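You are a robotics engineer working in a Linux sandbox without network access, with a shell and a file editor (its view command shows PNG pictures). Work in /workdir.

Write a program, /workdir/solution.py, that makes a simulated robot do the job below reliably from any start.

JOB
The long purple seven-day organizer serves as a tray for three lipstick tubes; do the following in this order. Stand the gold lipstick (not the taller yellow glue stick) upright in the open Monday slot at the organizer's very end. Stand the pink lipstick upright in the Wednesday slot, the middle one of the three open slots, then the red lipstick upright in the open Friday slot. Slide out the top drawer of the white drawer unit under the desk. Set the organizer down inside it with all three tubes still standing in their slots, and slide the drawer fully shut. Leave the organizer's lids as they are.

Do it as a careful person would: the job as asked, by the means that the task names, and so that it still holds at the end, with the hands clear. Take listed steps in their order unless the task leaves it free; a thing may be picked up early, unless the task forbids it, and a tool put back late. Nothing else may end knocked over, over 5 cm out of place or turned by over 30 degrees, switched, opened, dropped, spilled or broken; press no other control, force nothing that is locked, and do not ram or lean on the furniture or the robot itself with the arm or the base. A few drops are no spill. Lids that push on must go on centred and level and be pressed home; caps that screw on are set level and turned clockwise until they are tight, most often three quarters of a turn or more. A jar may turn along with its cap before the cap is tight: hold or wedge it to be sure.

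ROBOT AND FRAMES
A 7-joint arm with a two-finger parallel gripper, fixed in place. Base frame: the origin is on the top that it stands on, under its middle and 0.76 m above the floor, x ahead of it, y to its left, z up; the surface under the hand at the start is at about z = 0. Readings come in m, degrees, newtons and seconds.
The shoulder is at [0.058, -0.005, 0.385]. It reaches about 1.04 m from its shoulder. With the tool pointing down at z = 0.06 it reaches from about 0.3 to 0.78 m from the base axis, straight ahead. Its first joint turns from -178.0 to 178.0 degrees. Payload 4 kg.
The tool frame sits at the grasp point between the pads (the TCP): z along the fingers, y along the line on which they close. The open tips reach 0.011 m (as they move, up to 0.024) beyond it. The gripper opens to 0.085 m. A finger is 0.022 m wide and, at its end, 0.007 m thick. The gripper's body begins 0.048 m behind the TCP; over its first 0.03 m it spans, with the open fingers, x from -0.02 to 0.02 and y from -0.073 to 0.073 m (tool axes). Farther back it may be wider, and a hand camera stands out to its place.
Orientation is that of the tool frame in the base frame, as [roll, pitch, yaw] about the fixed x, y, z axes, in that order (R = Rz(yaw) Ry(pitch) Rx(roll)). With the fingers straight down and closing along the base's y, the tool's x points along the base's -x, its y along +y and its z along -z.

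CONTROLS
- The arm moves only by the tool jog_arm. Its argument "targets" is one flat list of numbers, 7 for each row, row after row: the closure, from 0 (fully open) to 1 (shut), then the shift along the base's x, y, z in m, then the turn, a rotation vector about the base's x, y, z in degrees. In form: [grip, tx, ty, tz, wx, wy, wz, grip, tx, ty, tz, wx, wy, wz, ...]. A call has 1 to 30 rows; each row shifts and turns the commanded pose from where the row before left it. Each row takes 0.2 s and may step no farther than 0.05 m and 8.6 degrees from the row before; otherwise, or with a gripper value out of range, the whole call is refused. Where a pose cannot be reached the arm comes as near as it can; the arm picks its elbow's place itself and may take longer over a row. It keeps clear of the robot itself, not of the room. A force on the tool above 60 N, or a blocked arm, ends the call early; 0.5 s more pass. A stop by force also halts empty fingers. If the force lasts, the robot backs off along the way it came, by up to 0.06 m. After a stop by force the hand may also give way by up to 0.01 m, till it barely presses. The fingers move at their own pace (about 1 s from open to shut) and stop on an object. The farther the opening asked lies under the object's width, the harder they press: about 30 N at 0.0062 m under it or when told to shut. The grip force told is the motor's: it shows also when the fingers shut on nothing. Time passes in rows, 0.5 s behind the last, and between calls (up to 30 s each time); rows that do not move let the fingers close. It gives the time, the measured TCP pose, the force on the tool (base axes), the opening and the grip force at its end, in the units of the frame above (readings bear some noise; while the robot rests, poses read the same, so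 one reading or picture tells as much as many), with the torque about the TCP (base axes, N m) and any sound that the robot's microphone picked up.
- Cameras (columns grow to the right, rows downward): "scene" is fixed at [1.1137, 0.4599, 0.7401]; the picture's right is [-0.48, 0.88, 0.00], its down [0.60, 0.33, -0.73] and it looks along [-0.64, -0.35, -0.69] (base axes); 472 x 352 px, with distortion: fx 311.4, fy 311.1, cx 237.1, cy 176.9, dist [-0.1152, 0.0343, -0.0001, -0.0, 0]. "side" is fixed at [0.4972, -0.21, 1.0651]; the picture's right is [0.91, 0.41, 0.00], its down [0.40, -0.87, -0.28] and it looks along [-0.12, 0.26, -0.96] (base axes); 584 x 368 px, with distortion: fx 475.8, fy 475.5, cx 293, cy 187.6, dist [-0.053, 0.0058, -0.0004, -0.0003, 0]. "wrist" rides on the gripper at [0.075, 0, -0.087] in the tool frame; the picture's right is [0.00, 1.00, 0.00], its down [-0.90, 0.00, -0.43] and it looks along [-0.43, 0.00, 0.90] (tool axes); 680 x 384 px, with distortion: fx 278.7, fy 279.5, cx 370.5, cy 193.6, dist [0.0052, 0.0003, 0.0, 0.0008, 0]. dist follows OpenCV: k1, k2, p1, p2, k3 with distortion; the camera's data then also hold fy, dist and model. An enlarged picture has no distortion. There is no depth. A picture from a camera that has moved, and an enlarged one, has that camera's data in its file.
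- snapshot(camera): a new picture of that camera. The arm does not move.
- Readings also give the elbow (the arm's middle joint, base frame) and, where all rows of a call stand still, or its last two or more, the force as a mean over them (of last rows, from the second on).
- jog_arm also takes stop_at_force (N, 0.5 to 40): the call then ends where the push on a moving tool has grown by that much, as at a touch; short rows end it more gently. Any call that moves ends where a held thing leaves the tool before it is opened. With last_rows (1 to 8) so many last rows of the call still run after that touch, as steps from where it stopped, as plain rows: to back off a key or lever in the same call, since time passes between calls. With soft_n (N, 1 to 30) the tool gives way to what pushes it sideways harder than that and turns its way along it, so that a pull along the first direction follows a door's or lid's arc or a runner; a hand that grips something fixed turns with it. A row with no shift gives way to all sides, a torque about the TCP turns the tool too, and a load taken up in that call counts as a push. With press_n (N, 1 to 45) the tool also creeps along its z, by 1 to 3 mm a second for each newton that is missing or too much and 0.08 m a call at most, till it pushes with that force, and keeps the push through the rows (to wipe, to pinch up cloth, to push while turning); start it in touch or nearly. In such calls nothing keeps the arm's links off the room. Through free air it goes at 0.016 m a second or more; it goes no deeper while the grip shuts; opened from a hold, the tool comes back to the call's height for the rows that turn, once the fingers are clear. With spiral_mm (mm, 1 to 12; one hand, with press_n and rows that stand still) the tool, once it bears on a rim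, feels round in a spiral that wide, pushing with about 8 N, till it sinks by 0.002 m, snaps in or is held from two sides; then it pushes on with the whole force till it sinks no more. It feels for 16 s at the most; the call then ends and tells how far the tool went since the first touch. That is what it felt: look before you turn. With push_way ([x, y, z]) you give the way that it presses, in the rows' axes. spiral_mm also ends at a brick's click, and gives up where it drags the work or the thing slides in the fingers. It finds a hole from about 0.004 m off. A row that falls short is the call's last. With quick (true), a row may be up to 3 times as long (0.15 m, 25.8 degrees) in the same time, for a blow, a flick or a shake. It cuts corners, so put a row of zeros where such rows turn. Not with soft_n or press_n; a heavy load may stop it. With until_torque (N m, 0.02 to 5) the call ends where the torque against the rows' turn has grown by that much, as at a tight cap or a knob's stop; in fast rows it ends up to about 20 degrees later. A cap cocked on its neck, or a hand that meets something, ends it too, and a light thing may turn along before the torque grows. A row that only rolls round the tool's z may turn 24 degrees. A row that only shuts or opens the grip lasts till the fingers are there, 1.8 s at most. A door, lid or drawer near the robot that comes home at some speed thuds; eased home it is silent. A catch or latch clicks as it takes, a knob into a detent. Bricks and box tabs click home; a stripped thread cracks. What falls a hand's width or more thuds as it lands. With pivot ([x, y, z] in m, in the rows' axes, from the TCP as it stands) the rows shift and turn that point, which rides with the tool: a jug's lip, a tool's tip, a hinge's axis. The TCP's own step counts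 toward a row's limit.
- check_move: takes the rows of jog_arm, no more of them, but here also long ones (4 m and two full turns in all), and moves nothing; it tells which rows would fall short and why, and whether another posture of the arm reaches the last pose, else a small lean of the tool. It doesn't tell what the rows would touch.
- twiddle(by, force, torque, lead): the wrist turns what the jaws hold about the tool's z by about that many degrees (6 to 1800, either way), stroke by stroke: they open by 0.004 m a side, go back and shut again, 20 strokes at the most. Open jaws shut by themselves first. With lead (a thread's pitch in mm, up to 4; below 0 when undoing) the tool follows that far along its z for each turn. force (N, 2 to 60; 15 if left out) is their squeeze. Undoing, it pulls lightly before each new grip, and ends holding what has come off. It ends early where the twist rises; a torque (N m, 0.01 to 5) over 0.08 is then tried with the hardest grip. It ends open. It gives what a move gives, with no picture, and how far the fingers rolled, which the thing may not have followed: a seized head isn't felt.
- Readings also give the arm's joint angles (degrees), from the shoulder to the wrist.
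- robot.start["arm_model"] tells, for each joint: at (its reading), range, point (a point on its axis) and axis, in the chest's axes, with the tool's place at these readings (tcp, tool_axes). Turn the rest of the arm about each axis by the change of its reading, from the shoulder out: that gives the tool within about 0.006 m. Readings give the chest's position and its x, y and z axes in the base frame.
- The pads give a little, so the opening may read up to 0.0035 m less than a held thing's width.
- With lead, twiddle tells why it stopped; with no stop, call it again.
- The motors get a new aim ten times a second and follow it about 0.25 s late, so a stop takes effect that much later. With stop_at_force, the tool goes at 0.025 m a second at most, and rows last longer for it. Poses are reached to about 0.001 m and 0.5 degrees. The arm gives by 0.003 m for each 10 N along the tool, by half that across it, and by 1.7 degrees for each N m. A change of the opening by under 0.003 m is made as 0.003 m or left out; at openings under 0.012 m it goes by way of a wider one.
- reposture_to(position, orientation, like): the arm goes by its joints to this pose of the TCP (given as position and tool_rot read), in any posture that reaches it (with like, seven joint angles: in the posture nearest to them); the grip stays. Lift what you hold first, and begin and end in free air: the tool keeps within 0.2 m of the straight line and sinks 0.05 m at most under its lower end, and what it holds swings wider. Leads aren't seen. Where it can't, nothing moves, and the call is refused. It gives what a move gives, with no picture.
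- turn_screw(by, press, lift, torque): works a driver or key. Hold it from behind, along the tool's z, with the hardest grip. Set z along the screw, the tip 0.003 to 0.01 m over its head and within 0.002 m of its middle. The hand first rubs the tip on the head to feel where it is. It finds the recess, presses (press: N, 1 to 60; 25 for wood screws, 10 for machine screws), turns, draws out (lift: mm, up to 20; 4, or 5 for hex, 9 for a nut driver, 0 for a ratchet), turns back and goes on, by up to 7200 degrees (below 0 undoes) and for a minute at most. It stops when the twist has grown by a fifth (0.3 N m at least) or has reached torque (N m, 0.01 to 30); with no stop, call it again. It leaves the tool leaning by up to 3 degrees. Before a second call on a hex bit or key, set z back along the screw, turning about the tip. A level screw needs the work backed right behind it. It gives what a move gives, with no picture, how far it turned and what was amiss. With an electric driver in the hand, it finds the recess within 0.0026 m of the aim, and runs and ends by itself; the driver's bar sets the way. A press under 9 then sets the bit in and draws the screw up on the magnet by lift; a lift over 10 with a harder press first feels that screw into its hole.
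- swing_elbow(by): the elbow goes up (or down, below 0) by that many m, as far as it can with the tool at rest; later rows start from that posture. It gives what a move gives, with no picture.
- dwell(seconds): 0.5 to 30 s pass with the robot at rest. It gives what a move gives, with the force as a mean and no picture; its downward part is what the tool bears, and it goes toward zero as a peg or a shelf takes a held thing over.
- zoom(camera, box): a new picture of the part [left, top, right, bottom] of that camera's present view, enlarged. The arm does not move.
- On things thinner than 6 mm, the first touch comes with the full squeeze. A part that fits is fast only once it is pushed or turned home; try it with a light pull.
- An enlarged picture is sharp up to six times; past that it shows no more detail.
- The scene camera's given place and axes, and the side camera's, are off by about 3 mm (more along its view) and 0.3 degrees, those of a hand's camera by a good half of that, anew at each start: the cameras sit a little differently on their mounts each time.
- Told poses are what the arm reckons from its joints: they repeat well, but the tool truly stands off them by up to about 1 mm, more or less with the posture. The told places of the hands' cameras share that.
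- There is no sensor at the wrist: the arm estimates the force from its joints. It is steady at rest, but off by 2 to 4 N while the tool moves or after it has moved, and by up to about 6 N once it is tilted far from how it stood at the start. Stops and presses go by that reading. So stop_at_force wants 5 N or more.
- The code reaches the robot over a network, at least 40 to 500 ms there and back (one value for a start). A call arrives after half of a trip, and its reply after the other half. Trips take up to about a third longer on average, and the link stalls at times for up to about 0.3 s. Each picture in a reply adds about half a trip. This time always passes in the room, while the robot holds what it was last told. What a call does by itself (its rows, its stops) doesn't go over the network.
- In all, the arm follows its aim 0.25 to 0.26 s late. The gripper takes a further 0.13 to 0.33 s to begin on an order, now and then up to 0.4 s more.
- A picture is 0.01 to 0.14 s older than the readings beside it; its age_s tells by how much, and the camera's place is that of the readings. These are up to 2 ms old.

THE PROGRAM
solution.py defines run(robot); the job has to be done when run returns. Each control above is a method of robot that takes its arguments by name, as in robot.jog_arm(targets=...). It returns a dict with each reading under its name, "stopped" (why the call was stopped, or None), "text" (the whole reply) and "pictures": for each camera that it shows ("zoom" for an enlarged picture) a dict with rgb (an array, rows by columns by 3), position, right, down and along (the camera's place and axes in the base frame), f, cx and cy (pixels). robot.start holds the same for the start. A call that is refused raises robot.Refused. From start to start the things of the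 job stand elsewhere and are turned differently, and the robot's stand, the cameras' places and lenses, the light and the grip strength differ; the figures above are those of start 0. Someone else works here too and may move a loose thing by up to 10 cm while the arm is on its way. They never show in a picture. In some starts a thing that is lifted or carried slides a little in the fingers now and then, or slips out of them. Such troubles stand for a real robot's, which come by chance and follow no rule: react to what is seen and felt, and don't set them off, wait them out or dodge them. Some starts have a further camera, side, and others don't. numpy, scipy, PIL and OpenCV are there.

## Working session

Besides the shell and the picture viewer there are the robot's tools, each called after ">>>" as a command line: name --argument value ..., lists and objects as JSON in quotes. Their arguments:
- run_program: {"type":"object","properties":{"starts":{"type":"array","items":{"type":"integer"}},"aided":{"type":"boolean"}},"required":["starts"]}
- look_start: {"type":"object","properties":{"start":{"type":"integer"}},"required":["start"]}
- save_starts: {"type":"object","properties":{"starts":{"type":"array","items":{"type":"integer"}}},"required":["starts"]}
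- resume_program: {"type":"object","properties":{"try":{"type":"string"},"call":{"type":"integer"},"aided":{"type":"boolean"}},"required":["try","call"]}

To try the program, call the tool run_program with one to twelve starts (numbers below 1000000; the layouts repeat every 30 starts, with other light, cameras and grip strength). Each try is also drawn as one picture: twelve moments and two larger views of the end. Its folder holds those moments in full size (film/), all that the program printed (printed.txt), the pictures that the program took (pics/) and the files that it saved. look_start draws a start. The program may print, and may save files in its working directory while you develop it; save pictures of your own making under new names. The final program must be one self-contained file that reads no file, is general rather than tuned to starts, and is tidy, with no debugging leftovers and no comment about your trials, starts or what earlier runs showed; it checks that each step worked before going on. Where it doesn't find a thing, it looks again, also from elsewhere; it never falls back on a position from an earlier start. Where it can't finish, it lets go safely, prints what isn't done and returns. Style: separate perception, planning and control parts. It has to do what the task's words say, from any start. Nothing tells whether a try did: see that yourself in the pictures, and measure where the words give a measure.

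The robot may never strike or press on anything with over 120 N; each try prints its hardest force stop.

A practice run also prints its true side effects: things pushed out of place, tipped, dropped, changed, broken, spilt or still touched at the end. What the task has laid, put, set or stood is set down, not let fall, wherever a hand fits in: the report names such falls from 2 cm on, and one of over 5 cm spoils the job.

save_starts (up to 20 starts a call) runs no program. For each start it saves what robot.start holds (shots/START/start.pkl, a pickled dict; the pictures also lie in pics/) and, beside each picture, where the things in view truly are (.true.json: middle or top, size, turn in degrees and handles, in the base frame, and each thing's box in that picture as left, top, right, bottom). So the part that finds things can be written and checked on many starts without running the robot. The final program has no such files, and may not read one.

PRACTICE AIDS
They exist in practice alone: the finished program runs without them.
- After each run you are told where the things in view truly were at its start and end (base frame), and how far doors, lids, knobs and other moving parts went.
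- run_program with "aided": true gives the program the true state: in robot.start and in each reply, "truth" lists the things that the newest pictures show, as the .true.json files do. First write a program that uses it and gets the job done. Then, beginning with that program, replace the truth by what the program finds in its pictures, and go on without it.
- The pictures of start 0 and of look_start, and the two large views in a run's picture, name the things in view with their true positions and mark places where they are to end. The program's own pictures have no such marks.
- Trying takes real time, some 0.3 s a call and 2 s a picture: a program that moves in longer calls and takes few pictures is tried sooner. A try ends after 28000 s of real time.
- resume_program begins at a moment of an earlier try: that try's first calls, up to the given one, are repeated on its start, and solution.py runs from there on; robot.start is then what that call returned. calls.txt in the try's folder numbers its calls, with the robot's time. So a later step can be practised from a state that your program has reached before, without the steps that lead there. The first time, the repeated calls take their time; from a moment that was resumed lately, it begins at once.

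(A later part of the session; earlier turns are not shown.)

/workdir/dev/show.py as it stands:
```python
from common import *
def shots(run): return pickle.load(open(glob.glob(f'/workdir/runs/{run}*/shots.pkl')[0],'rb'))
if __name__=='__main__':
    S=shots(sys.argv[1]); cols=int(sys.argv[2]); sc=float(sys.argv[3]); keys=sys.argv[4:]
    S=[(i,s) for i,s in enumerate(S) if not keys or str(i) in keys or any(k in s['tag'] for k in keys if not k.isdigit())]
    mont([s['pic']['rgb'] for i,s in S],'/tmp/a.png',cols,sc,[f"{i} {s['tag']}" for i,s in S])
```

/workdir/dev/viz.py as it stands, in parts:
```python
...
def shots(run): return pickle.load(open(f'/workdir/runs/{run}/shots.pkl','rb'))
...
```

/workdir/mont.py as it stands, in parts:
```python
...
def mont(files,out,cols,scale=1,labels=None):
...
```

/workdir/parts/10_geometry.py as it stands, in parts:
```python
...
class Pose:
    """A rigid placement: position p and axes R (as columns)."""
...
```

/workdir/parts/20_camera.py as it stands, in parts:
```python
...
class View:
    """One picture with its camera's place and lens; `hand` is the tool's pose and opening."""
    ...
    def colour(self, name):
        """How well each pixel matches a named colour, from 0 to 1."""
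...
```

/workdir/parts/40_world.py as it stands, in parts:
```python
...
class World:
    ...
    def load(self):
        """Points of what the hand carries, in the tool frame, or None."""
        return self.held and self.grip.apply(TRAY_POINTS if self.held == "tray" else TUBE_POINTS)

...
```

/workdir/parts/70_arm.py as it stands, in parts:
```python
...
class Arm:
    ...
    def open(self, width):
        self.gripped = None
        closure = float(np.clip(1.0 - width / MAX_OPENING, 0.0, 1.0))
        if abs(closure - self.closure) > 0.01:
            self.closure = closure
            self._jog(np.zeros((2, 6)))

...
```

```bash
cd /workdir && wc -l parts/* && d=$(ls -d runs/* | tail -1) && echo $d && cut -c1-260 $d/log.txt | head -120
```

```text
   10 parts/00_head.py
   31 parts/05_const.py
  106 parts/10_geometry.py
   71 parts/15_shapes.py
   78 parts/20_camera.py
  110 parts/25_fit.py
  269 parts/30_find.py
  100 parts/40_world.py
  177 parts/45_plan.py
  135 parts/70_arm.py
  406 parts/80_job.py
 1493 total
runs/009_start0
5  20 [0.4456, 0.1104, 0.3585] [-180, 0, 32] F [-1, -1, 2] w 0.0852 0 [4, 16, -15, 97, 4, 67, 12] 
    find_tray  ([611.2, 69.5, -4.2] y24.0 t0.0) 0.2s
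7 survey 7 [0.5395, 0.1613, 0.3584] [180, -20, 7] F [-1, 0, 1] w 0.0852 0 [15, 17, -8, 99, 11, 45, -23] 
8 survey 4 [0.5389, 0.1613, 0.3125] [180, -20, 7] F [-1, 0, 0] w 0.0852 0 [16, 20, -7, 104, 13, 37, -25] 
  PIC 0  TRUE lips[0.39, -0.05, 0.033]y0.0t0 lips[0.55, -0.06, 0.033]y0.0t0 lips[0.37, 0.04, 0.033]y0.0t0 pill[0.61, 0.072, 0.01]y24.0t0 k top drawer=0.0 thursday lid=-0.0
11 survey 8 [0.5431, -0.0391, 0.3126] [-180, -20, 6] F [-2, -2, 1] w 0.0852 0 [-17, 18, -12, 108, -1, 35, 14] 
12 survey 2 [0.5416, -0.0384, 0.3126] [-180, -20, 6] F [-1, -1, 1] w 0.0852 0 [-17, 18, -12, 108, -1, 35, 14] 
  PIC 1  TRUE lips[0.39, -0.05, 0.033]y0.0t0 lips[0.55, -0.06, 0.033]y0.0t0 lips[0.37, 0.04, 0.033]y0.0t0 pill[0.61, 0.072, 0.01]y24.0t0 k top drawer=0.0 thursday lid=-0.0
14 survey 7 [0.3728, 0.0423, 0.3129] [180, -20, 7] F [0, -1, 1] w 0.0852 0 [-11, -4, -17, 134, -2, 30, 2] 
15 survey 2 [0.3715, 0.0419, 0.3119] [180, -20, 7] F [0, -1, 1] w 0.0852 0 [-11, -4, -17, 134, -3, 30, 2] 
  PIC 2  TRUE lips[0.39, -0.05, 0.033]y0.0t0 lips[0.55, -0.06, 0.033]y0.0t0 lips[0.37, 0.04, 0.033]y0.0t0 pill[0.61, 0.072, 0.01]y24.0t0 k top drawer=0.0
    find_tray  ([609.5, 71.5, -2.3] y24.0 t0.0) 0.2s
    find_desk_edge  ([607.5, 122.3, 0.0] y4.0 t0.0) 0.2s
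    find_tube ['pink'] ([549.0, -59.5, -0.0] y0.0 t0.0) 0.4s
    find_tube ['red'] ([370.0, 40.1, -0.0] y0.0 t0.0) 0.3s
    find_tube ['gold'] ([389.5, -49.5, -0.0] y0.0 t0.0) 0.4s
    find_clutter  n=64648 0.0s
20 look_at<calibrate 10 [0.6043, 0.0642, 0.312] [-180, 0, 56] F [0, 0, 2] w 0.0852 0 [-4, 39, -20, 71, 13, 73, 40] 
22 look_at<calibrate 7 [0.6044, 0.0624, 0.1502] [180, 0, 57] F [-1, 0, 3] w 0.0852 0 [-3, 49, -17, 83, 17, 50, 38] 
  PIC 3  TRUE lips[0.39, -0.05, 0.033]y0.0t0 lips[0.55, -0.06, 0.033]y0.0t0 lips[0.37, 0.04, 0.033]y0.0t0 pill[0.61, 0.072, 0.01]y24.0t0 k top drawer=0.0 thursday lid=-0.0
    find_tray  ([609.7, 72.5, -1.6] y24.0 t0.0) 0.2s
24 look_at<calibrate 5 [0.6045, 0.0625, 0.2509] [180, 0, 57] F [0, -1, 2] w 0.0852 0 [-4, 41, -19, 78, 14, 63, 40] 
28 look_at<calibrate 16 [0.5653, 0.1133, 0.2509] [180, -15, -43] F [0, 1, 1] w 0.0852 0 [31, 33, 16, 95, 6, 46, -65] 
30 look_at<calibrate 5 [0.566, 0.1133, 0.134] [-180, -15, -43] F [-1, -1, 3] w 0.0852 0 [31, 45, 16, 100, 4, 29, -66] 
  PIC 4  TRUE lips[0.39, -0.05, 0.033]y0.0t0 lips[0.55, -0.06, 0.033]y0.0t0 lips[0.37, 0.04, 0.033]y0.0t0 pill[0.61, 0.072, 0.01]y24.0t0 k top drawer=0.0 thursday lid=-0.0
    find_tray  ([609.2, 71.0, -1.8] y24.0 t0.0) 0.3s
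    camera_offset  [0.0006, 0.0006, 0.0018] 0.0s
36 hover_over_tube<take_tube 2 [0.566, 0.1134, 0.1344] [-180, -15, -43] F [-1, -1, 3] w 0.0332 0 [31, 44, 16, 100, 4, 29, -66] 
38 hover_over_tube<take_tube 7 [0.5659, 0.1132, 0.2947] [-180, -15, -43] F [0, -1, 1] w 0.0332 0 [32, 30, 17, 92, 6, 52, -63] 
42 hover_over_tube<take_tube 17 [0.3924, -0.0437, 0.2945] [180, 30, 60] F [-2, 0, 1] w 0.0332 0 [7, 25, -7, 105, 25, 73, 34] 
44 hover_over_tube<take_tube 7 [0.3916, -0.0447, 0.1158] [180, 30, 60] F [0, -1, 2] w 0.0332 0 [10, 46, -4, 112, 34, 48, 19] 
  PIC 5  TRUE lips[0.39, -0.05, 0.033]y0.0t0 lips[0.55, -0.06, 0.033]y0.0t0 lips[0.37, 0.04, 0.033]y0.0t0 pill[0.61, 0.072, 0.01]y24.0t0 k top drawer=0.0
    find_tube ['gold'] ([389.2, -50.0, 0.0] y0.0 t0.0) 0.2s
46 take_tube<seat_tube 3 [0.3928, -0.0455, 0.107] [-180, 30, 60] F [0, -1, 2] w 0.0332 0 [9, 48, -4, 112, 34, 48, 19] 
49 take_tube<seat_tube 13 [0.392, -0.0439, 0.0561] [180, 30, 60] F [-2, -2, 3] w 0.0332 0 [11, 54, -1, 112, 36, 41, 15] 
51 take_tube<seat_tube 2 [0.392, -0.0439, 0.0562] [180, 30, 60] F [-1, -2, 4] w 0.0216 24 [12, 54, -1, 112, 36, 41, 14] 
52 take_tube<seat_tube 6 [0.392, -0.0443, 0.097] [180, 30, 60] F [-1, 0, 2] w 0.0216 24 [10, 49, -3, 112, 34, 46, 17] 
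  PIC 6  TRUE lips[0.389, -0.05, 0.073]y0.0t0 lips[0.55, -0.06, 0.033]y0.0t0 lips[0.37, 0.04, 0.033]y0.0t0 pill[0.61, 0.072, 0.01]y24.0t0 k top drawer=0.0
    held_tube ['gold'] ([386.9, -53.0, 37.9] y-0.5 t3.8) 0.1s
56 hover_over_slot<insert_tube 11 [0.392, -0.0447, 0.3132] [180, 30, 60] F [-3, -2, 1] w 0.0216 24 [6, 24, -8, 103, 25, 77, 34] 
59 hover_over_slot<insert_tube 9 [0.5218, 0.0443, 0.3125] [180, 30, 105] F [-2, 0, 1] w 0.0216 25 [13, 30, -17, 94, 40, 70, 58] 
61 hover_over_slot<insert_tube 9 [0.5206, 0.0436, 0.1529] [180, 30, 105] F [0, 0, 2] w 0.0216 24 [17, 45, -11, 103, 50, 52, 40] 
  PIC 7  TRUE lips[0.523, 0.037, 0.13]y45.0t0 lips[0.55, -0.06, 0.033]y0.0t0 lips[0.37, 0.04, 0.033]y0.0t0 pill[0.61, 0.072, 0.01]y24.0t0 k top drawer=0.0 thursday lid=-0.0
    held_tube ['gold'] ([523.4, 33.0, 93.1] y44.3 t3.6) 0.1s
    find_tray  ([609.5, 69.6, -2.5] y24.0 t0.0) 0.2s
64 hover_over_slot<insert_tube 7 [0.5216, 0.0421, 0.0964] [180, 30, 105] F [0, -1, 2] w 0.0216 24 [20, 52, -8, 103, 55, 46, 34] 
  PIC 8  TRUE lips[0.524, 0.036, 0.073]y45.0t1 lips[0.55, -0.06, 0.033]y0.0t0 lips[0.37, 0.04, 0.033]y0.0t0 pill[0.61, 0.072, 0.01]y24.0t0 k top drawer=0.0 thursday lid=-0.0
    held_tube ['gold'] ([524.8, 30.1, 36.4] y44.8 t5.2) 0.1s
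    find_tray  ([609.3, 69.9, -1.6] y24.1 t0.0) 0.3s
66 insert_tube<seat_tube 5 [0.5228, 0.0388, 0.0871] [-180, 25, 105] F [-2, 0, 1] w 0.0216 24 [14, 51, -10, 104, 54, 42, 38] 
69 insert_tube<seat_tube 23 [0.5236, 0.0393, 0.0611] [-180, 25, 105] F [-1, -1, 1] w 0.0216 24 [16, 55, -8, 103, 56, 40, 36] ['stopped in row 15: the force on the tool changed by as much as was ask']
  PIC 9  TRUE lips[0.526, 0.035, 0.038]y45.0t5 lips[0.55, -0.06, 0.033]y0.0t0 lips[0.37, 0.04, 0.033]y0.0t0 pill[0.61, 0.072, 0.01]y24.0t0 k top drawer=0.0 thursday lid=-0.0
    find_tray  ([609.9, 70.4, -1.0] y24.1 t0.0) 0.3s
71 release<insert_tube 2 [0.5237, 0.0392, 0.0611] [-180, 25, 105] F [-1, -1, 1] w 0.0344 0 [16, 55, -8, 103, 56, 40, 36] 
73 release<insert_tube 7 [0.5233, 0.0392, 0.1214] [-180, 25, 105] F [-2, -1, 1] w 0.0344 0 [13, 47, -12, 104, 51, 46, 42] 
75 look_at<inspect_tray 4 [0.5234, 0.0396, 0.1752] [-180, 25, 105] F [-1, 0, 0] w 0.0344 0 [11, 41, -15, 102, 46, 52, 48] 
81 look_at<inspect_tray 26 [0.5855, 0.1252, 0.1749] [180, -15, -66] F [-1, -1, 0] w 0.0344 0 [37, 47, 27, 87, -5, 48, -81] 
82 look_at<inspect_tray 3 [0.5854, 0.1249, 0.1356] [-180, -15, -66] F [0, 0, 0] w 0.0344 0 [37, 50, 26, 89, -6, 42, -81] 
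  PIC 10  TRUE lips[0.525, 0.037, 0.037]y45.0t0 lips[0.55, -0.06, 0.033]y0.0t0 lips[0.37, 0.04, 0.033]y0.0t0 pill[0.61, 0.072, 0.01]y24.0t0 k top drawer=0.0 thursday lid=-0.0
    find_tray  ([609.3, 72.0, -0.3] y24.0 t0.0) 0.2s
    tube_in_slot ['gold'] ([523.7, 37.0, 3.7] y24.0 t0.0) 0.0s
87 hover_over_tube<take_tube 2 [0.5858, 0.1251, 0.1362] [-180, -15, -66] F [0, 1, 0] w 0.0344 0 [37, 50, 26, 89, -6, 42, -81] 
90 hover_over_tube<take_tube 6 [0.5856, 0.1258, 0.2764] [-180, -15, -66] F [-1, -1, 2] w 0.0344 0 [38, 38, 29, 82, -3, 61, -80] 
94 hover_over_tube<take_tube 20 [0.5517, -0.0547, 0.2763] [180, 30, 60] F [0, 0, 2] w 0.0344 0 [7, 44, -1, 72, 24, 84, 45] 
96 hover_over_tube<take_tube 6 [0.5518, -0.0538, 0.1154] [180, 30, 60] F [-1, 0, 2] w 0.0344 0 [8, 58, 0, 78, 26, 66, 37] 
  PIC 11  TRUE lips[0.525, 0.037, 0.037]y45.0t0 lips[0.55, -0.06, 0.033]y0.0t0 lips[0.37, 0.04, 0.033]y0.0t0 pill[0.61, 0.072, 0.01]y24.0t0 k top drawer=0.0 thursday lid=-0.0
    find_tube ['pink'] ([548.7, -59.8, -0.0] y0.0 t0.0) 0.2s
98 take_tube<seat_tube 3 [0.5522, -0.0554, 0.1065] [-180, 30, 60] F [-2, 0, 2] w 0.0344 0 [8, 59, 0, 78, 26, 65, 37] 
101 take_tube<seat_tube 13 [0.5521, -0.0546, 0.0563] [-180, 30, 60] F [-1, 0, 2] w 0.0344 0 [8, 64, 0, 77, 27, 61, 35] 
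102 take_tube<seat_tube 2 [0.552, -0.0546, 0.0563] [-180, 30, 60] F [-1, 0, 3] w 0.0216 24 [8, 64, 0, 77, 27, 61, 35] 
104 take_tube<seat_tube 6 [0.5513, -0.0544, 0.0968] [-180, 30, 60] F [-2, -1, 2] w 0.0216 24 [8, 60, 0, 78, 26, 64, 36] 
  PIC 12  TRUE lips[0.525, 0.037, 0.037]y45.0t0 lips[0.549, -0.06, 0.073]y0.0t0 lips[0.37, 0.04, 0.033]y0.0t0 pill[0.61, 0.072, 0.01]y24.0t0 k top drawer=0.0 thursday lid=-0.0
    held_tube ['pink'] ([548.0, -58.8, 40.4] y-0.0 t0.9) 0.1s
108 hover_over_slot<insert_tube 11 [0.5514, -0.0542, 0.31] [-180, 30, 60] F [-1, 1, 2] w 0.0216 24 [7, 42, -2, 70, 24, 88, 46] 
110 hover_over_slot<insert_tube 9 [0.58, 0.0652, 0.3098] [180, 30, 105] F [-2, -3, 2] w 0.0216 23 [18, 37, -11, 82, 38, 73, 63] 
113 hover_over_slot<insert_tube 9 [0.58, 0.0645, 0.1494] [-180, 30, 105] F [0, 0, 1] w 0.0216 24 [20, 50, -7, 89, 44, 56, 50] 
  PIC 13  TRUE lips[0.525, 0.037, 0.037]y45.0t0 lips[0.582, 0.058, 0.126]y45.0t0 lips[0.37, 0.04, 0.033]y0.0t0 pill[0.61, 0.072, 0.01]y24.0t0 k top drawer=0.0 thursday lid=-0.0
    held_tube ['pink'] ([581.4, 57.8, 92.5] y45.1 t1.5) 0.1s
    find_tray  ([608.8, 72.7, 0.6] y24.0 t0.0) 0.2s
115 hover_over_slot<insert_tube 7 [0.5797, 0.0662, 0.0972] [-180, 30, 105] F [0, -1, 2] w 0.0216 24 [21, 56, -5, 89, 46, 51, 46] 
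  PIC 14  TRUE lips[0.525, 0.037, 0.037]y45.0t0 lips[0.582, 0.06, 0.074]y45.0t0 lips[0.37, 0.04, 0.033]y0.0t0 pill[0.61, 0.072, 0.01]y24.0t0 k top drawer=0.0 thursday lid=-0.0
    held_tube ['pink'] ([582.2, 56.3, 36.8] y45.0 t4.3) 0.1s
    find_tray  ([609.6, 71.2, -0.4] y24.0 t0.0) 0.3s
117 insert_tube<seat_tube 5 [0.5794, 0.0641, 0.0887] [-180, 26, 105] F [0, 0, 1] w 0.0216 24 [17, 55, -8, 90, 45, 48, 49] 
121 insert_tube<seat_tube 23 [0.5797, 0.0646, 0.0611] [-180, 26, 105] F [-2, -1, 2] w 0.0216 24 [18, 58, -6, 90, 46, 46, 47] ['stopped in row 16: the force on the tool changed by as much as was ask']
  PIC 15  TRUE lips[0.525, 0.037, 0.037]y45.0t0 lips[0.582, 0.06, 0.038]y45.0t4 lips[0.37, 0.04, 0.033]y0.0t0 pill[0.61, 0.072, 0.01]y24.0t0 k top drawer=0.0 thursday lid=-0.0
    find_tray  ([609.4, 71.1, -0.2] y24.0 t0.0) 0.3s
123 release<insert_tube 2 [0.579, 0.0642, 0.0611] [-180, 26, 105] F [-1, -1, 1] w 0.0344 0 [18, 58, -6, 90, 46, 46, 47] 
125 release<insert_tube 7 [0.5798, 0.0643, 0.1211] [-180, 26, 105] F [-2, -2, 2] w 0.0344 0 [16, 52, -9, 90, 43, 51, 52] 
127 look_at<inspect_tray 4 [0.5799, 0.0641, 0.1765] [-180, 26, 105] F [-1, -1, 0] w 0.0344 0 [15, 46, -11, 89, 41, 57, 56] 
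133 look_at<inspect_tray 26 [0.5841, 0.1267, 0.1756] [-180, -15, -66] F [-1, -1, 0] w 0.0344 0 [40, 47, 30, 88, -9, 48, -78] 
134 look_at<inspect_tray 3 [0.5848, 0.1257, 0.137] [-180, -15, -66] F [-1, -2, 1] w 0.0344 0 [39, 51, 29, 89, -10, 43, -79] 
  PIC 16  TRUE lips[0.525, 0.037, 0.037]y45.0t0 lips[0.58, 0.062, 0.037]y45.0t0 lips[0.37, 0.04, 0.033]y0.0t0 pill[0.61, 0.072, 0.01]y24.0t0 k top drawer=0.0 thursday lid=-0.0
    find_tray  ([609.0, 71.8, -0.5] y24.0 t0.0) 0.2s
    tube_in_slot ['pink'] ([578.8, 62.3, 3.5] y24.0 t0.0) 0.0s
    tube_in_slot ['gold'] ([523.3, 37.0, 3.5] y24.0 t0.0) 0.0s
139 hover_over_tube<take_tube 2 [0.5848, 0.1259, 0.1375] [-180, -15, -66] F [-1, -2, 1] w 0.0344 0 [39, 51, 29, 89, -10, 43, -79] 
141 hover_over_tube<take_tube 7 [0.585, 0.1259, 0.2971] [-180, -15, -66] F [-1, -1, 1] w 0.0344 0 [41, 38, 33, 80, -5, 64, -78] 
144 hover_over_tube<take_tube 10 [0.3754, 0.0362, 0.2971] [-180, 30, -30] F [-1, -1, 1] w 0.0344 0 [5, 29, 15, 99, -17, 82, -13] 
146 hover_over_tube<take_tube 7 [0.375, 0.0379, 0.116] [180, 30, -30] F [-2, 0, 1] w 0.0344 0 [3, 48, 12, 106, -24, 58, -4] 
  PIC 17  TRUE lips[0.525, 0.037, 0.037]y45.0t0 lips[0.58, 0.062, 0.037]y45.0t0 lips[0.37, 0.04, 0.033]y0.0t0 pill[0.61, 0.072, 0.01]y24.0t0 k top drawer=0.0
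    find_tube ['red'] ([368.7, 40.2, 0.0] y0.0 t0.0) 0.2s
148 take_tube<seat_tube 3 [0.3748, 0.0374, 0.1067] [-180, 30, -30] F [-1, 0, 2] w 0.0344 0 [3, 50, 12, 106, -24, 56, -3] 
151 take_tube<seat_tube 13 [0.3732, 0.0367, 0.0565] [-180, 30, -30] F [-2, -2, 1] w 0.0344 0 [2, 56, 10, 106, -26, 50, -1] 
153 take_tube<seat_tube 2 [0.3732, 0.0367, 0.0566] [-180, 30, -30] F [-2, -2, 1] w 0.0212 29 [2, 56, 10, 106, -26, 50, -1] 
155 take_tube<seat_tube 6 [0.3739, 0.0377, 0.0963] [-180, 30, -30] F [0, -1, 0] w 0.0212 29 [2, 50, 11, 107, -25, 54, -3] 
  PIC 18  TRUE lips[0.525, 0.037, 0.037]y45.0t0 lips[0.58, 0.062, 0.037]y45.0t0 lips[0.37, 0.04, 0.073]y0.0t0 pill[0.61, 0.072, 0.01]y24.0t0 k top drawer=0.0
    held_tube ['red'] ([369.3, 40.1, 39.9] y0.0 t1.9) 0.1s
159 hover_over_slot<insert_tube 11 [0.3742, 0.0376, 0.3101] [180, 30, -30] F [-2, -1, 2] w 0.0212 29 [5, 27, 15, 98, -17, 84, -14] 
164 hover_over_slot<insert_tube 21 [0.6366, 0.0887, 0.3099] [-180, 30, 105] F [-2, -1, 0] w 0.0212 30 [20, 44, -7, 66, 35, 78, 70] 
166 hover_over_slot<insert_tube 9 [0.6353, 0.0896, 0.1492] [-180, 30, 105] F [0, -1, 2] w 0.0212 29 [22, 56, -5, 74, 39, 61, 58] 
  PIC 19  TRUE lips[0.525, 0.037, 0.037]y45.0t0 lips[0.58, 0.062, 0.037]y45.0t0 lips[0.638, 0.084, 0.126]y135.0t0 pill[0.61, 0.072, 0.01]y24.0t0 k top drawer=0.0 thursday lid=-0.0
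    held_tube ['red'] ([637.9, 80.2, 89.7] y135.2 t4.6) 0.1s
    find_tray  ([609.0, 72.2, -0.0] y23.7 t0.0) 0.2s
169 hover_over_slot<insert_tube 7 [0.6365, 0.0896, 0.0997] [-180, 26, 105] F [-1, 0, 0] w 0.0212 29 [19, 60, -6, 75, 38, 56, 58] 
  PIC 20  TRUE lips[0.525, 0.037, 0.037]y45.0t0 lips[0.58, 0.062, 0.037]y45.0t0 lips[0.638, 0.086, 0.076]y135.0t4 pill[0.61, 0.072, 0.01]y24.0t0 k top drawer=0.0 thursday lid=-0.0
    held_tube ['red'] ([637.7, 83.9, 39.4] y134.9 t2.4) 0.1s
    find_tray  ([609.1, 72.0, 0.2] y23.5 t0.0) 0.3s
171 insert_tube<seat_tube 4 [0.6363, 0.0905, 0.0883] [-180, 26, 105] F [-2, 0, 1] w 0.0212 29 [19, 61, -6, 75, 38, 55, 58] 
174 insert_tube<seat_tube 23 [0.6372, 0.0909, 0.0609] [-180, 26, 105] F [-3, -1, 2] w 0.0212 29 [19, 64, -5, 74, 39, 53, 56] ['stopped in row 16: the force on the tool changed by as much as was ask']
```

```bash
cd /workdir/dev && cat >> viz.py <<'P'
def nshots(run):
    S=pickle.load(open(glob.glob(f'/workdir/runs/{run}*/shots.pkl')[0],'rb'))
    for s in S:
        if 'png' in s['pic']: s['pic']['rgb']=cv2.imdecode(s['pic'].pop('png'),1)
    return S
def nview(sh):
    p=dict(sh['pic']); p['position']=p['position']-sh['R']@sh['off']
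    return View(p,(Pose(sh['p'],sh['R']),sh['width']))
P
cat > sh.py <<'P'
from viz import *
S=nshots(sys.argv[1]); cols=int(sys.argv[2]); sc=float(sys.argv[3]); keys=sys.argv[4:]
S=[(i,s) for i,s in enumerate(S) if not keys or str(i) in keys or any(k in s['tag'] for k in keys if not k.isdigit())]
mont([s['pic']['rgb'] for i,s in S],'/tmp/a.png',cols,sc,[f"{i} {s['tag']}" for i,s in S])
P
python3 -c "
from viz import *
S=nshots('009_start0'); ims=[]
for i in range(3):
    v=nview(S[i]); ims+= [v.rgb.astype(np.uint8), np.dstack([v.colour('wood')*255,v.colour('wood')*255,v.fingers*255]).astype(np.uint8)]
mont(ims,'/tmp/a.png',2,0.9)
"; cut -c1-250 ../runs/009_start0/log.txt | sed -n '121,400p' | grep -v 'look_at\|^[0-9]* release' | cut -c1-215
```

```text
  PIC 21  TRUE lips[0.525, 0.037, 0.037]y45.0t0 lips[0.58, 0.062, 0.037]y45.0t0 lips[0.639, 0.087, 0.038]y135.0t4 pill[0.61, 0.072, 0.01]y24.0t0 k top drawer=0.0 thursday lid=-0.0
    find_tray  ([608.8, 72.0, 0.2] y23.3 t0.0) 0.3s
  PIC 22  TRUE lips[0.525, 0.037, 0.037]y45.0t0 lips[0.58, 0.062, 0.037]y45.0t0 lips[0.637, 0.089, 0.037]y135.0t0 pill[0.61, 0.072, 0.01]y24.0t0 k top drawer=0.0 thursday lid=-0.0
    find_tray  ([609.1, 72.0, -0.8] y24.0 t0.0) 0.3s
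    tube_in_slot ['pink'] ([578.8, 62.4, 3.2] y24.0 t0.0) 0.0s
    tube_in_slot ['red'] ([636.4, 89.0, 3.2] y24.0 t0.0) 0.0s
    tube_in_slot ['gold'] ([523.3, 37.0, 3.2] y24.0 t0.0) 0.0s
191 find_drawer<open_drawer 2 [0.5848, 0.1268, 0.1372] [-180, -15, -67] F [-1, 0, 2] w 0.0852 0 [36, 50, 25, 89, -6, 43, -83] 
192 find_drawer<open_drawer 2 [0.5848, 0.1268, 0.1531] [-180, -15, -67] F [-1, 0, 1] w 0.0852 0 [37, 48, 25, 88, -5, 45, -83] 
197 find_drawer<open_drawer 24 [0.5968, 0.2475, 0.1529] [180, 0, 94] F [-1, 0, 2] w 0.0852 0 [11, 56, -28, 72, 28, 58, 51] 
  PIC 23  TRUE lips[0.525, 0.037, 0.037]y45.0t0 lips[0.58, 0.062, 0.037]y45.0t0 lips[0.637, 0.089, 0.037]y135.0t0 pill[0.61, 0.072, 0.01]y24.0t0 k top drawer=0.0 thursday lid=-0.0
    find_top_handle  ([662.9, 143.4, -136.8] y-0.2 t0.0) 0.4s
202 find_drawer<open_drawer 16 [0.52, 0.2237, 0.1535] [-180, -30, 0] F [-1, 0, 1] w 0.0852 0 [56, 41, 28, 120, -9, -2, -29] 
204 find_drawer<open_drawer 6 [0.5225, 0.2236, 0.0297] [180, -30, 0] F [-1, -2, 1] w 0.0852 0 [51, 59, 20, 118, -9, -18, -35] 
  PIC 24  TRUE lips[0.525, 0.037, 0.037]y45.0t0 lips[0.58, 0.062, 0.037]y45.0t0 lips[0.637, 0.089, 0.037]y135.0t0 pill[0.61, 0.072, 0.01]y24.0t0 k top drawer=0.0 thursday lid=-0.0
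    drawer_travel  0.0003 0.1s
206 slide_drawer<open_drawer 2 [0.5225, 0.2236, 0.0302] [180, -30, 0] F [-1, -2, 1] w 0.0304 0 [51, 59, 20, 118, -9, -18, -35] 
207 slide_drawer<open_drawer 2 [0.5224, 0.2236, 0.0367] [180, -30, 0] F [-1, 1, 0] w 0.0304 0 [51, 58, 21, 118, -9, -17, -34] 
210 slide_drawer<open_drawer 9 [0.5706, 0.2397, 0.0364] [120, -34, 45] F [-1, -1, 2] w 0.0304 0 [94, 101, 64, 96, -18, 18, -43] 
211 slide_drawer<open_drawer 2 [0.5711, 0.2406, 0.0362] [119, -34, 44] F [0, 0, 2] w 0.0304 0 [94, 101, 64, 95, -18, 19, -43] 
214 slide_drawer<open_drawer 9 [0.6103, 0.191, -0.0933] [119, -34, 45] F [-2, 2, 1] w 0.0304 0 [87, 118, 64, 82, -23, 17, -52] 
218 slide_drawer<open_drawer 15 [0.6307, 0.1488, -0.135] [120, -34, 44] F [-1, -1, 0] w 0.0304 0 [83, 124, 64, 79, -24, 14, -54] 
220 slide_drawer<open_drawer 2 [0.6307, 0.147, -0.1327] [120, -34, 44] F [-3, -3, 4] w 0.0108 29 [83, 124, 64, 79, -24, 14, -54] 
224 slide_drawer<open_drawer 17 [0.6314, 0.2773, -0.1329] [119, -33, 44] F [-5, -15, 12] w 0.0112 30 [81, 121, 72, 55, -20, 40, -57] 
226 slide_drawer<open_drawer 5 [0.6314, 0.2923, -0.1331] [119, -33, 44] F [-7, -14, 10] w 0.0112 30 [80, 121, 72, 52, -19, 42, -58] 
227 slide_drawer<open_drawer 4 [0.6314, 0.2922, -0.133] [119, -33, 44] F [-1, -1, 1] w 0.0108 30 [80, 121, 72, 52, -19, 42, -58] 
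229 slide_drawer<open_drawer 2 [0.6313, 0.2933, -0.133] [119, -33, 44] F [-1, 2, 1] w 0.0296 0 [80, 121, 73, 51, -19, 43, -58] 
231 slide_drawer<open_drawer 9 [0.6109, 0.3372, -0.0942] [119, -34, 44] F [0, 0, 1] w 0.0296 0 [84, 117, 72, 54, -18, 44, -56] 
234 slide_drawer<open_drawer 9 [0.5711, 0.3859, 0.0373] [119, -34, 44] F [0, -1, 0] w 0.0296 0 [92, 102, 71, 67, -17, 46, -47] 
236 read_drawer<slide_drawer 9 [0.5204, 0.3695, 0.0372] [180, -30, 0] F [0, 0, 0] w 0.0296 0 [71, 64, 32, 99, -38, 5, -22] 
237 read_drawer<slide_drawer 2 [0.5207, 0.3693, 0.0282] [180, -30, 0] F [-1, -2, 0] w 0.0296 0 [70, 65, 32, 99, -38, 5, -22] 
  PIC 25  TRUE lips[0.525, 0.037, 0.037]y45.0t0 lips[0.58, 0.062, 0.037]y45.0t0 lips[0.637, 0.089, 0.037]y135.0t0 pill[0.61, 0.072, 0.01]y24.0t0 k top drawer=0.1445 thursday lid=-0.0
    drawer_travel  0.1438 0.2s
239 slide_drawer<open_drawer 2 [0.5207, 0.3695, 0.0285] [180, -30, 0] F [-1, -1, 0] w 0.0456 0 [70, 65, 32, 99, -38, 4, -22] 
240 slide_drawer<open_drawer 2 [0.5212, 0.3698, 0.0539] [180, -30, 0] F [-1, -1, 1] w 0.0456 0 [72, 62, 34, 100, -37, 7, -22] 
242 slide_drawer<open_drawer 5 [0.532, 0.2713, 0.0534] [-180, -20, 0] F [-2, 0, 1] w 0.0456 0 [50, 55, 20, 105, -30, 7, -11] 
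244 slide_drawer<open_drawer 6 [0.532, 0.2409, -0.0269] [-180, -20, 0] F [-1, 0, 0] w 0.0456 0 [40, 64, 10, 106, -28, -6, -9] 
246 slide_drawer<open_drawer 10 [0.5325, 0.2421, -0.0669] [-180, -20, 0] F [0, 0, 1] w 0.0456 0 [39, 69, 8, 103, -28, -9, -9] 
248 slide_drawer<open_drawer 2 [0.5326, 0.2419, -0.0671] [-180, -20, 0] F [0, 1, 2] w 0.0252 24 [39, 69, 8, 103, -28, -9, -9] 
252 slide_drawer<open_drawer 18 [0.5331, 0.3839, -0.0679] [178, -20, 0] F [-1, -16, 6] w 0.0252 24 [63, 76, 28, 82, -37, 17, -24] 
254 slide_drawer<open_drawer 5 [0.5331, 0.3984, -0.0679] [178, -20, 0] F [-3, -16, 8] w 0.0252 24 [64, 77, 30, 80, -37, 19, -26] 
255 slide_drawer<open_drawer 4 [0.533, 0.3984, -0.0679] [178, -20, 0] F [2, -1, 2] w 0.0252 25 [65, 77, 31, 80, -39, 19, -24] 
256 slide_drawer<open_drawer 2 [0.5323, 0.3985, -0.0683] [178, -20, 0] F [0, -1, 1] w 0.046 0 [65, 78, 31, 79, -39, 20, -24] 
258 slide_drawer<open_drawer 7 [0.5319, 0.3979, -0.0267] [180, -20, 0] F [-1, -1, 1] w 0.046 0 [64, 72, 30, 83, -38, 20, -22] 
260 slide_drawer<open_drawer 6 [0.532, 0.4281, 0.0534] [-180, -20, 0] F [-1, 1, 1] w 0.046 0 [69, 65, 36, 82, -34, 29, -26] 
262 read_drawer<slide_drawer 5 [0.5212, 0.5252, 0.0534] [-180, -30, 0] F [0, -2, 0] w 0.046 0 [81, 75, 47, 69, -32, 34, -44] 
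263 read_drawer<slide_drawer 2 [0.5212, 0.5238, 0.0292] [180, -30, 0] F [-1, 0, 2] w 0.046 0 [81, 78, 48, 69, -35, 32, -44] 
  PIC 26  TRUE lips[0.525, 0.037, 0.037]y45.0t0 lips[0.58, 0.062, 0.037]y45.0t0 lips[0.637, 0.089, 0.037]y135.0t0 pill[0.61, 0.072, 0.01]y24.0t0 k top drawer=0.3017
    drawer_travel  0.3003 0.1s
266 find_spot 9 [0.5207, 0.2744, 0.0293] [-180, -30, 0] F [0, 0, 0] w 0.046 0 [55, 59, 19, 113, -26, -13, -21] 
267 find_spot 2 [0.5209, 0.275, 0.028] [-180, -30, 0] F [0, 0, 1] w 0.046 0 [56, 60, 19, 112, -27, -13, -22] 
  PIC 27  TRUE lips[0.525, 0.037, 0.037]y45.0t0 lips[0.58, 0.062, 0.037]y45.0t0 lips[0.637, 0.089, 0.037]y135.0t0 pill[0.61, 0.072, 0.01]y24.0t0 k top drawer=0.3017 thursday lid=-0.0
    bareness  1.0000 0.0s
    bareness  1.0000 0.0s
    bareness  1.0000 0.0s
    bareness  1.0000 0.0s
    bareness  1.0000 0.0s
    bareness  1.0000 0.0s
    bareness  1.0000 0.0s
    bareness  1.0000 0.0s
    bareness  1.0000 0.0s
  PIC 28  TRUE lips[0.525, 0.037, 0.037]y45.0t0 lips[0.58, 0.062, 0.037]y45.0t0 lips[0.637, 0.089, 0.037]y135.0t0 pill[0.61, 0.072, 0.01]y24.0t0 k top drawer=0.3017 thursday lid=-0.0
    find_tray  ([608.9, 71.4, -1.3] y23.9 t0.0) 0.4s
    tube_in_slot ['pink'] ([578.5, 61.7, 2.7] y23.9 t0.0) 0.0s
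    tube_in_slot ['red'] ([636.5, 88.5, 2.7] y23.9 t0.0) 0.0s
    tube_in_slot ['gold'] ([522.7, 36.5, 2.7] y23.9 t0.0) 0.0s
    lid_angle  0.0000 0.0s
275 take_tray 2 [0.584, 0.1272, 0.1363] [180, -15, -66] F [-1, 1, 1] w 0.066 0 [52, 60, 55, 89, -39, 51, -56] 
276 take_tray 4 [0.5841, 0.1272, 0.196] [180, -15, -66] F [0, -1, 0] w 0.066 0 [53, 54, 58, 87, -35, 57, -58] 
280 take_tray 14 [0.6093, 0.0689, 0.1956] [180, 0, 24] F [-2, 0, 1] w 0.066 0 [22, 46, 27, 81, -22, 58, 33] 
282 take_tray 5 [0.6093, 0.0698, 0.113] [-180, 0, 24] F [-1, 0, 1] w 0.066 0 [20, 53, 23, 84, -25, 48, 36] 
  PIC 29  TRUE lips[0.525, 0.037, 0.037]y45.0t0 lips[0.58, 0.062, 0.037]y45.0t0 lips[0.637, 0.089, 0.037]y135.0t0 pill[0.61, 0.072, 0.01]y24.0t0 k top drawer=0.3017 thursday lid=-0.0
    find_tray  ([608.1, 72.2, -0.1] y24.0 t0.0) 0.7s
284 take_tray 2 [0.6095, 0.0702, 0.1082] [-180, 0, 24] F [-1, 0, 1] w 0.066 0 [20, 54, 23, 84, -25, 48, 36] 
288 take_tray 19 [0.6091, 0.0711, 0.0235] [-180, 0, 24] F [-1, 0, 1] w 0.066 0 [19, 62, 21, 84, -30, 40, 39] 
290 take_tray 2 [0.6095, 0.0702, 0.0243] [180, 0, 24] F [-2, 0, 1] w 0.046 24 [19, 62, 21, 84, -30, 39, 39] 
291 take_tray 6 [0.6097, 0.07, 0.0544] [180, 0, 24] F [-1, 0, -1] w 0.046 24 [20, 59, 22, 84, -28, 43, 38] 
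296 set_tray_down 17 [0.6093, 0.0697, 0.2944] [180, 0, 24] F [-1, 0, -2] w 0.046 24 [23, 40, 29, 73, -19, 72, 30] 
299 set_tray_down 15 [0.5624, 0.2679, 0.294] [180, 0, 0] F [0, 0, 0] w 0.046 24 [45, 43, 34, 70, -23, 74, -12] 
306 set_tray_down 30 [0.562, 0.2675, -0.1514] [180, 0, 0] F [0, 0, 0] w 0.046 24 [38, 85, 20, 69, -39, 33, -3] 
310 set_tray_down 23 [0.5631, 0.2681, -0.1818] [180, 0, 0] F [-1, 1, -1] w 0.046 24 [38, 88, 20, 65, -39, 33, -4] ['stopped in row 17: the force on the tool changed by as much as was ask']
  PIC 30  TRUE lips[0.472, 0.274, -0.169]y21.0t0 lips[0.533, 0.275, -0.169]y21.0t0 lips[0.596, 0.276, -0.169]y111.0t0 pill[0.564, 0.272, -0.196]y0.0t0 k top drawer=0.3017 thursday lid=0.1
    find_tray  ([561.9, 271.3, -206.2] y0.1 t0.1) 1.2s
    tube_in_slot ['pink'] ([530.5, 274.6, -202.2] y0.1 t0.1) 0.0s
    tube_in_slot ['red'] ([594.0, 275.8, -202.3] y0.1 t0.1) 0.0s
    tube_in_slot ['gold'] ([469.5, 274.2, -202.1] y0.1 t0.1) 0.0s
    lid_angle  0.0000 0.0s
322 slide_drawer<close_drawer 2 [0.5625, 0.2604, -0.0532] [180, 0, 90] F [0, -1, 2] w 0.046 0 [28, 71, 2, 77, -4, 32, 65] 
324 slide_drawer<close_drawer 5 [0.5627, 0.2599, 0.0543] [180, 0, 90] F [-3, 0, 1] w 0.046 0 [29, 59, 3, 80, -4, 41, 65] 
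328 slide_drawer<close_drawer 15 [0.5323, 0.4287, 0.0526] [-180, -20, 0] F [-1, -1, 0] w 0.046 0 [69, 66, 38, 82, -37, 30, -25] 
329 slide_drawer<close_drawer 2 [0.5332, 0.4273, 0.0535] [-180, -20, 0] F [-1, -1, 0] w 0.046 0 [69, 66, 38, 82, -37, 30, -24] 
330 slide_drawer<close_drawer 6 [0.5319, 0.3976, -0.0271] [180, -20, 0] F [-1, 1, 0] w 0.046 0 [65, 72, 31, 84, -39, 20, -21] 
333 slide_drawer<close_drawer 10 [0.5329, 0.3972, -0.0665] [180, -20, 0] F [-2, 0, 1] w 0.046 0 [63, 76, 28, 82, -40, 17, -21] 
335 slide_drawer<close_drawer 2 [0.5327, 0.3982, -0.0653] [180, -20, 0] F [-1, 0, 2] w 0.0252 27 [63, 76, 28, 82, -40, 16, -21] 
339 slide_drawer<close_drawer 19 [0.5321, 0.2439, -0.0649] [-179, -20, 0] F [-1, 13, 1] w 0.0252 26 [37, 69, 6, 103, -32, -10, -3] 
341 slide_drawer<close_drawer 4 [0.5322, 0.232, -0.0647] [-179, -20, 0] F [-1, 15, 1] w 0.0252 27 [35, 69, 5, 104, -31, -12, -3] 
342 slide_drawer<close_drawer 4 [0.5323, 0.232, -0.0647] [-180, -20, 0] F [-1, 3, 0] w 0.0252 27 [36, 69, 5, 104, -31, -11, -3] 
344 slide_drawer<close_drawer 2 [0.5323, 0.2322, -0.0639] [-180, -20, 0] F [-1, 1, 2] w 0.046 0 [36, 68, 5, 104, -31, -11, -3] 
346 slide_drawer<close_drawer 6 [0.5317, 0.2319, -0.0258] [-180, -20, 0] F [-1, 1, 1] w 0.046 0 [37, 63, 8, 107, -32, -8, -3] 
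347 slide_drawer<close_drawer 6 [0.5328, 0.2623, 0.0532] [-180, -20, 0] F [-3, -2, 0] w 0.046 0 [49, 54, 20, 106, -35, 6, -5] 
349 read_drawer<slide_drawer 5 [0.5204, 0.3581, 0.0532] [180, -30, 0] F [-2, 0, 2] w 0.046 0 [71, 62, 33, 101, -42, 6, -17] 
350 read_drawer<slide_drawer 2 [0.5216, 0.3585, 0.0288] [-180, -30, 0] F [-1, 1, 0] w 0.046 0 [68, 64, 29, 101, -42, 2, -16] 
  PIC 31  TRUE lips[0.472, 0.107, -0.169]y21.0t0 lips[0.533, 0.108, -0.169]y21.0t0 lips[0.596, 0.109, -0.169]y111.0t0 pill[0.564, 0.105, -0.196]y0.0t0 k top drawer=0.1348
    drawer_travel  0.1342 0.1s
352 slide_drawer<close_drawer 2 [0.5214, 0.358, 0.0284] [-180, -30, 0] F [-1, 0, 1] w 0.03 0 [68, 64, 30, 101, -42, 2, -16] 
353 slide_drawer<close_drawer 2 [0.5211, 0.3575, 0.0359] [-180, -30, 0] F [0, 0, -1] w 0.03 0 [69, 63, 30, 101, -42, 3, -16] 
355 slide_drawer<close_drawer 9 [0.5704, 0.3757, 0.0365] [120, -34, 44] F [-1, 0, 0] w 0.03 0 [94, 104, 74, 70, -24, 45, -42] 
356 slide_drawer<close_drawer 2 [0.5714, 0.3748, 0.0365] [120, -34, 45] F [-1, -1, 1] w 0.03 0 [94, 104, 74, 70, -24, 44, -42] 
359 slide_drawer<close_drawer 9 [0.6117, 0.3243, -0.0937] [120, -34, 44] F [-1, 0, 1] w 0.03 0 [85, 119, 75, 58, -26, 43, -52] 
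362 slide_drawer<close_drawer 15 [0.6313, 0.281, -0.1353] [120, -34, 44] F [-1, 0, 2] w 0.03 0 [82, 123, 75, 56, -26, 39, -55] 
364 slide_drawer<close_drawer 2 [0.6304, 0.2807, -0.134] [119, -34, 45] F [-2, -1, 3] w 0.0108 29 [82, 124, 75, 57, -26, 38, -55] 
368 slide_drawer<close_drawer 14 [0.63, 0.1822, -0.134] [120, -35, 46] F [-3, 16, 2] w 0.0108 29 [85, 125, 67, 76, -29, 17, -51] 
369 slide_drawer<close_drawer 6 [0.6299, 0.162, -0.1341] [120, -35, 46] F [-5, 17, 3] w 0.0108 30 [85, 125, 66, 79, -29, 14, -51] 
373 slide_drawer<close_drawer 28 [0.6298, 0.1448, -0.1341] [120, -36, 46] F [-2, 1, 2] w 0.0108 30 [84, 126, 64, 82, -29, 10, -51] ['stopped in row 16: the force on the tool changed by as much as was ask']
374 slide_drawer<close_drawer 1 [0.6298, 0.1448, -0.1341] [120, -36, 46] F [-2, 1, 1] w 0.0108 29 [84, 126, 64, 82, -29, 10, -51] 
375 slide_drawer<close_drawer 2 [0.6298, 0.1449, -0.1341] [120, -36, 46] F [-3, 1, 2] w 0.0296 0 [84, 126, 64, 82, -29, 10, -51] 
378 slide_drawer<close_drawer 9 [0.6104, 0.189, -0.0937] [120, -34, 45] F [-1, 0, 0] w 0.0296 0 [88, 119, 64, 83, -27, 17, -48] 
380 slide_drawer<close_drawer 9 [0.5705, 0.2386, 0.037] [120, -34, 44] F [0, 0, -1] w 0.0296 0 [94, 101, 64, 96, -21, 18, -40] 
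383 read_drawer<slide_drawer 9 [0.5213, 0.2227, 0.0369] [180, -30, 0] F [1, -1, 0] w 0.0296 0 [49, 58, 19, 119, -13, -18, -29] 
384 read_drawer<slide_drawer 2 [0.5208, 0.222, 0.0278] [-180, -30, 0] F [0, 0, 1] w 0.0296 0 [49, 59, 18, 119, -14, -20, -29] 
  PIC 32  TRUE lips[0.472, -0.028, -0.169]y21.0t0 lips[0.533, -0.027, -0.169]y21.0t0 lips[0.596, -0.026, -0.169]y111.0t0 pill[0.564, -0.03, -0.196]y0.0t0 k top drawer=0.0 thursday lid=0.0
    drawer_travel  0.0004 0.1s
## The job is done.
```

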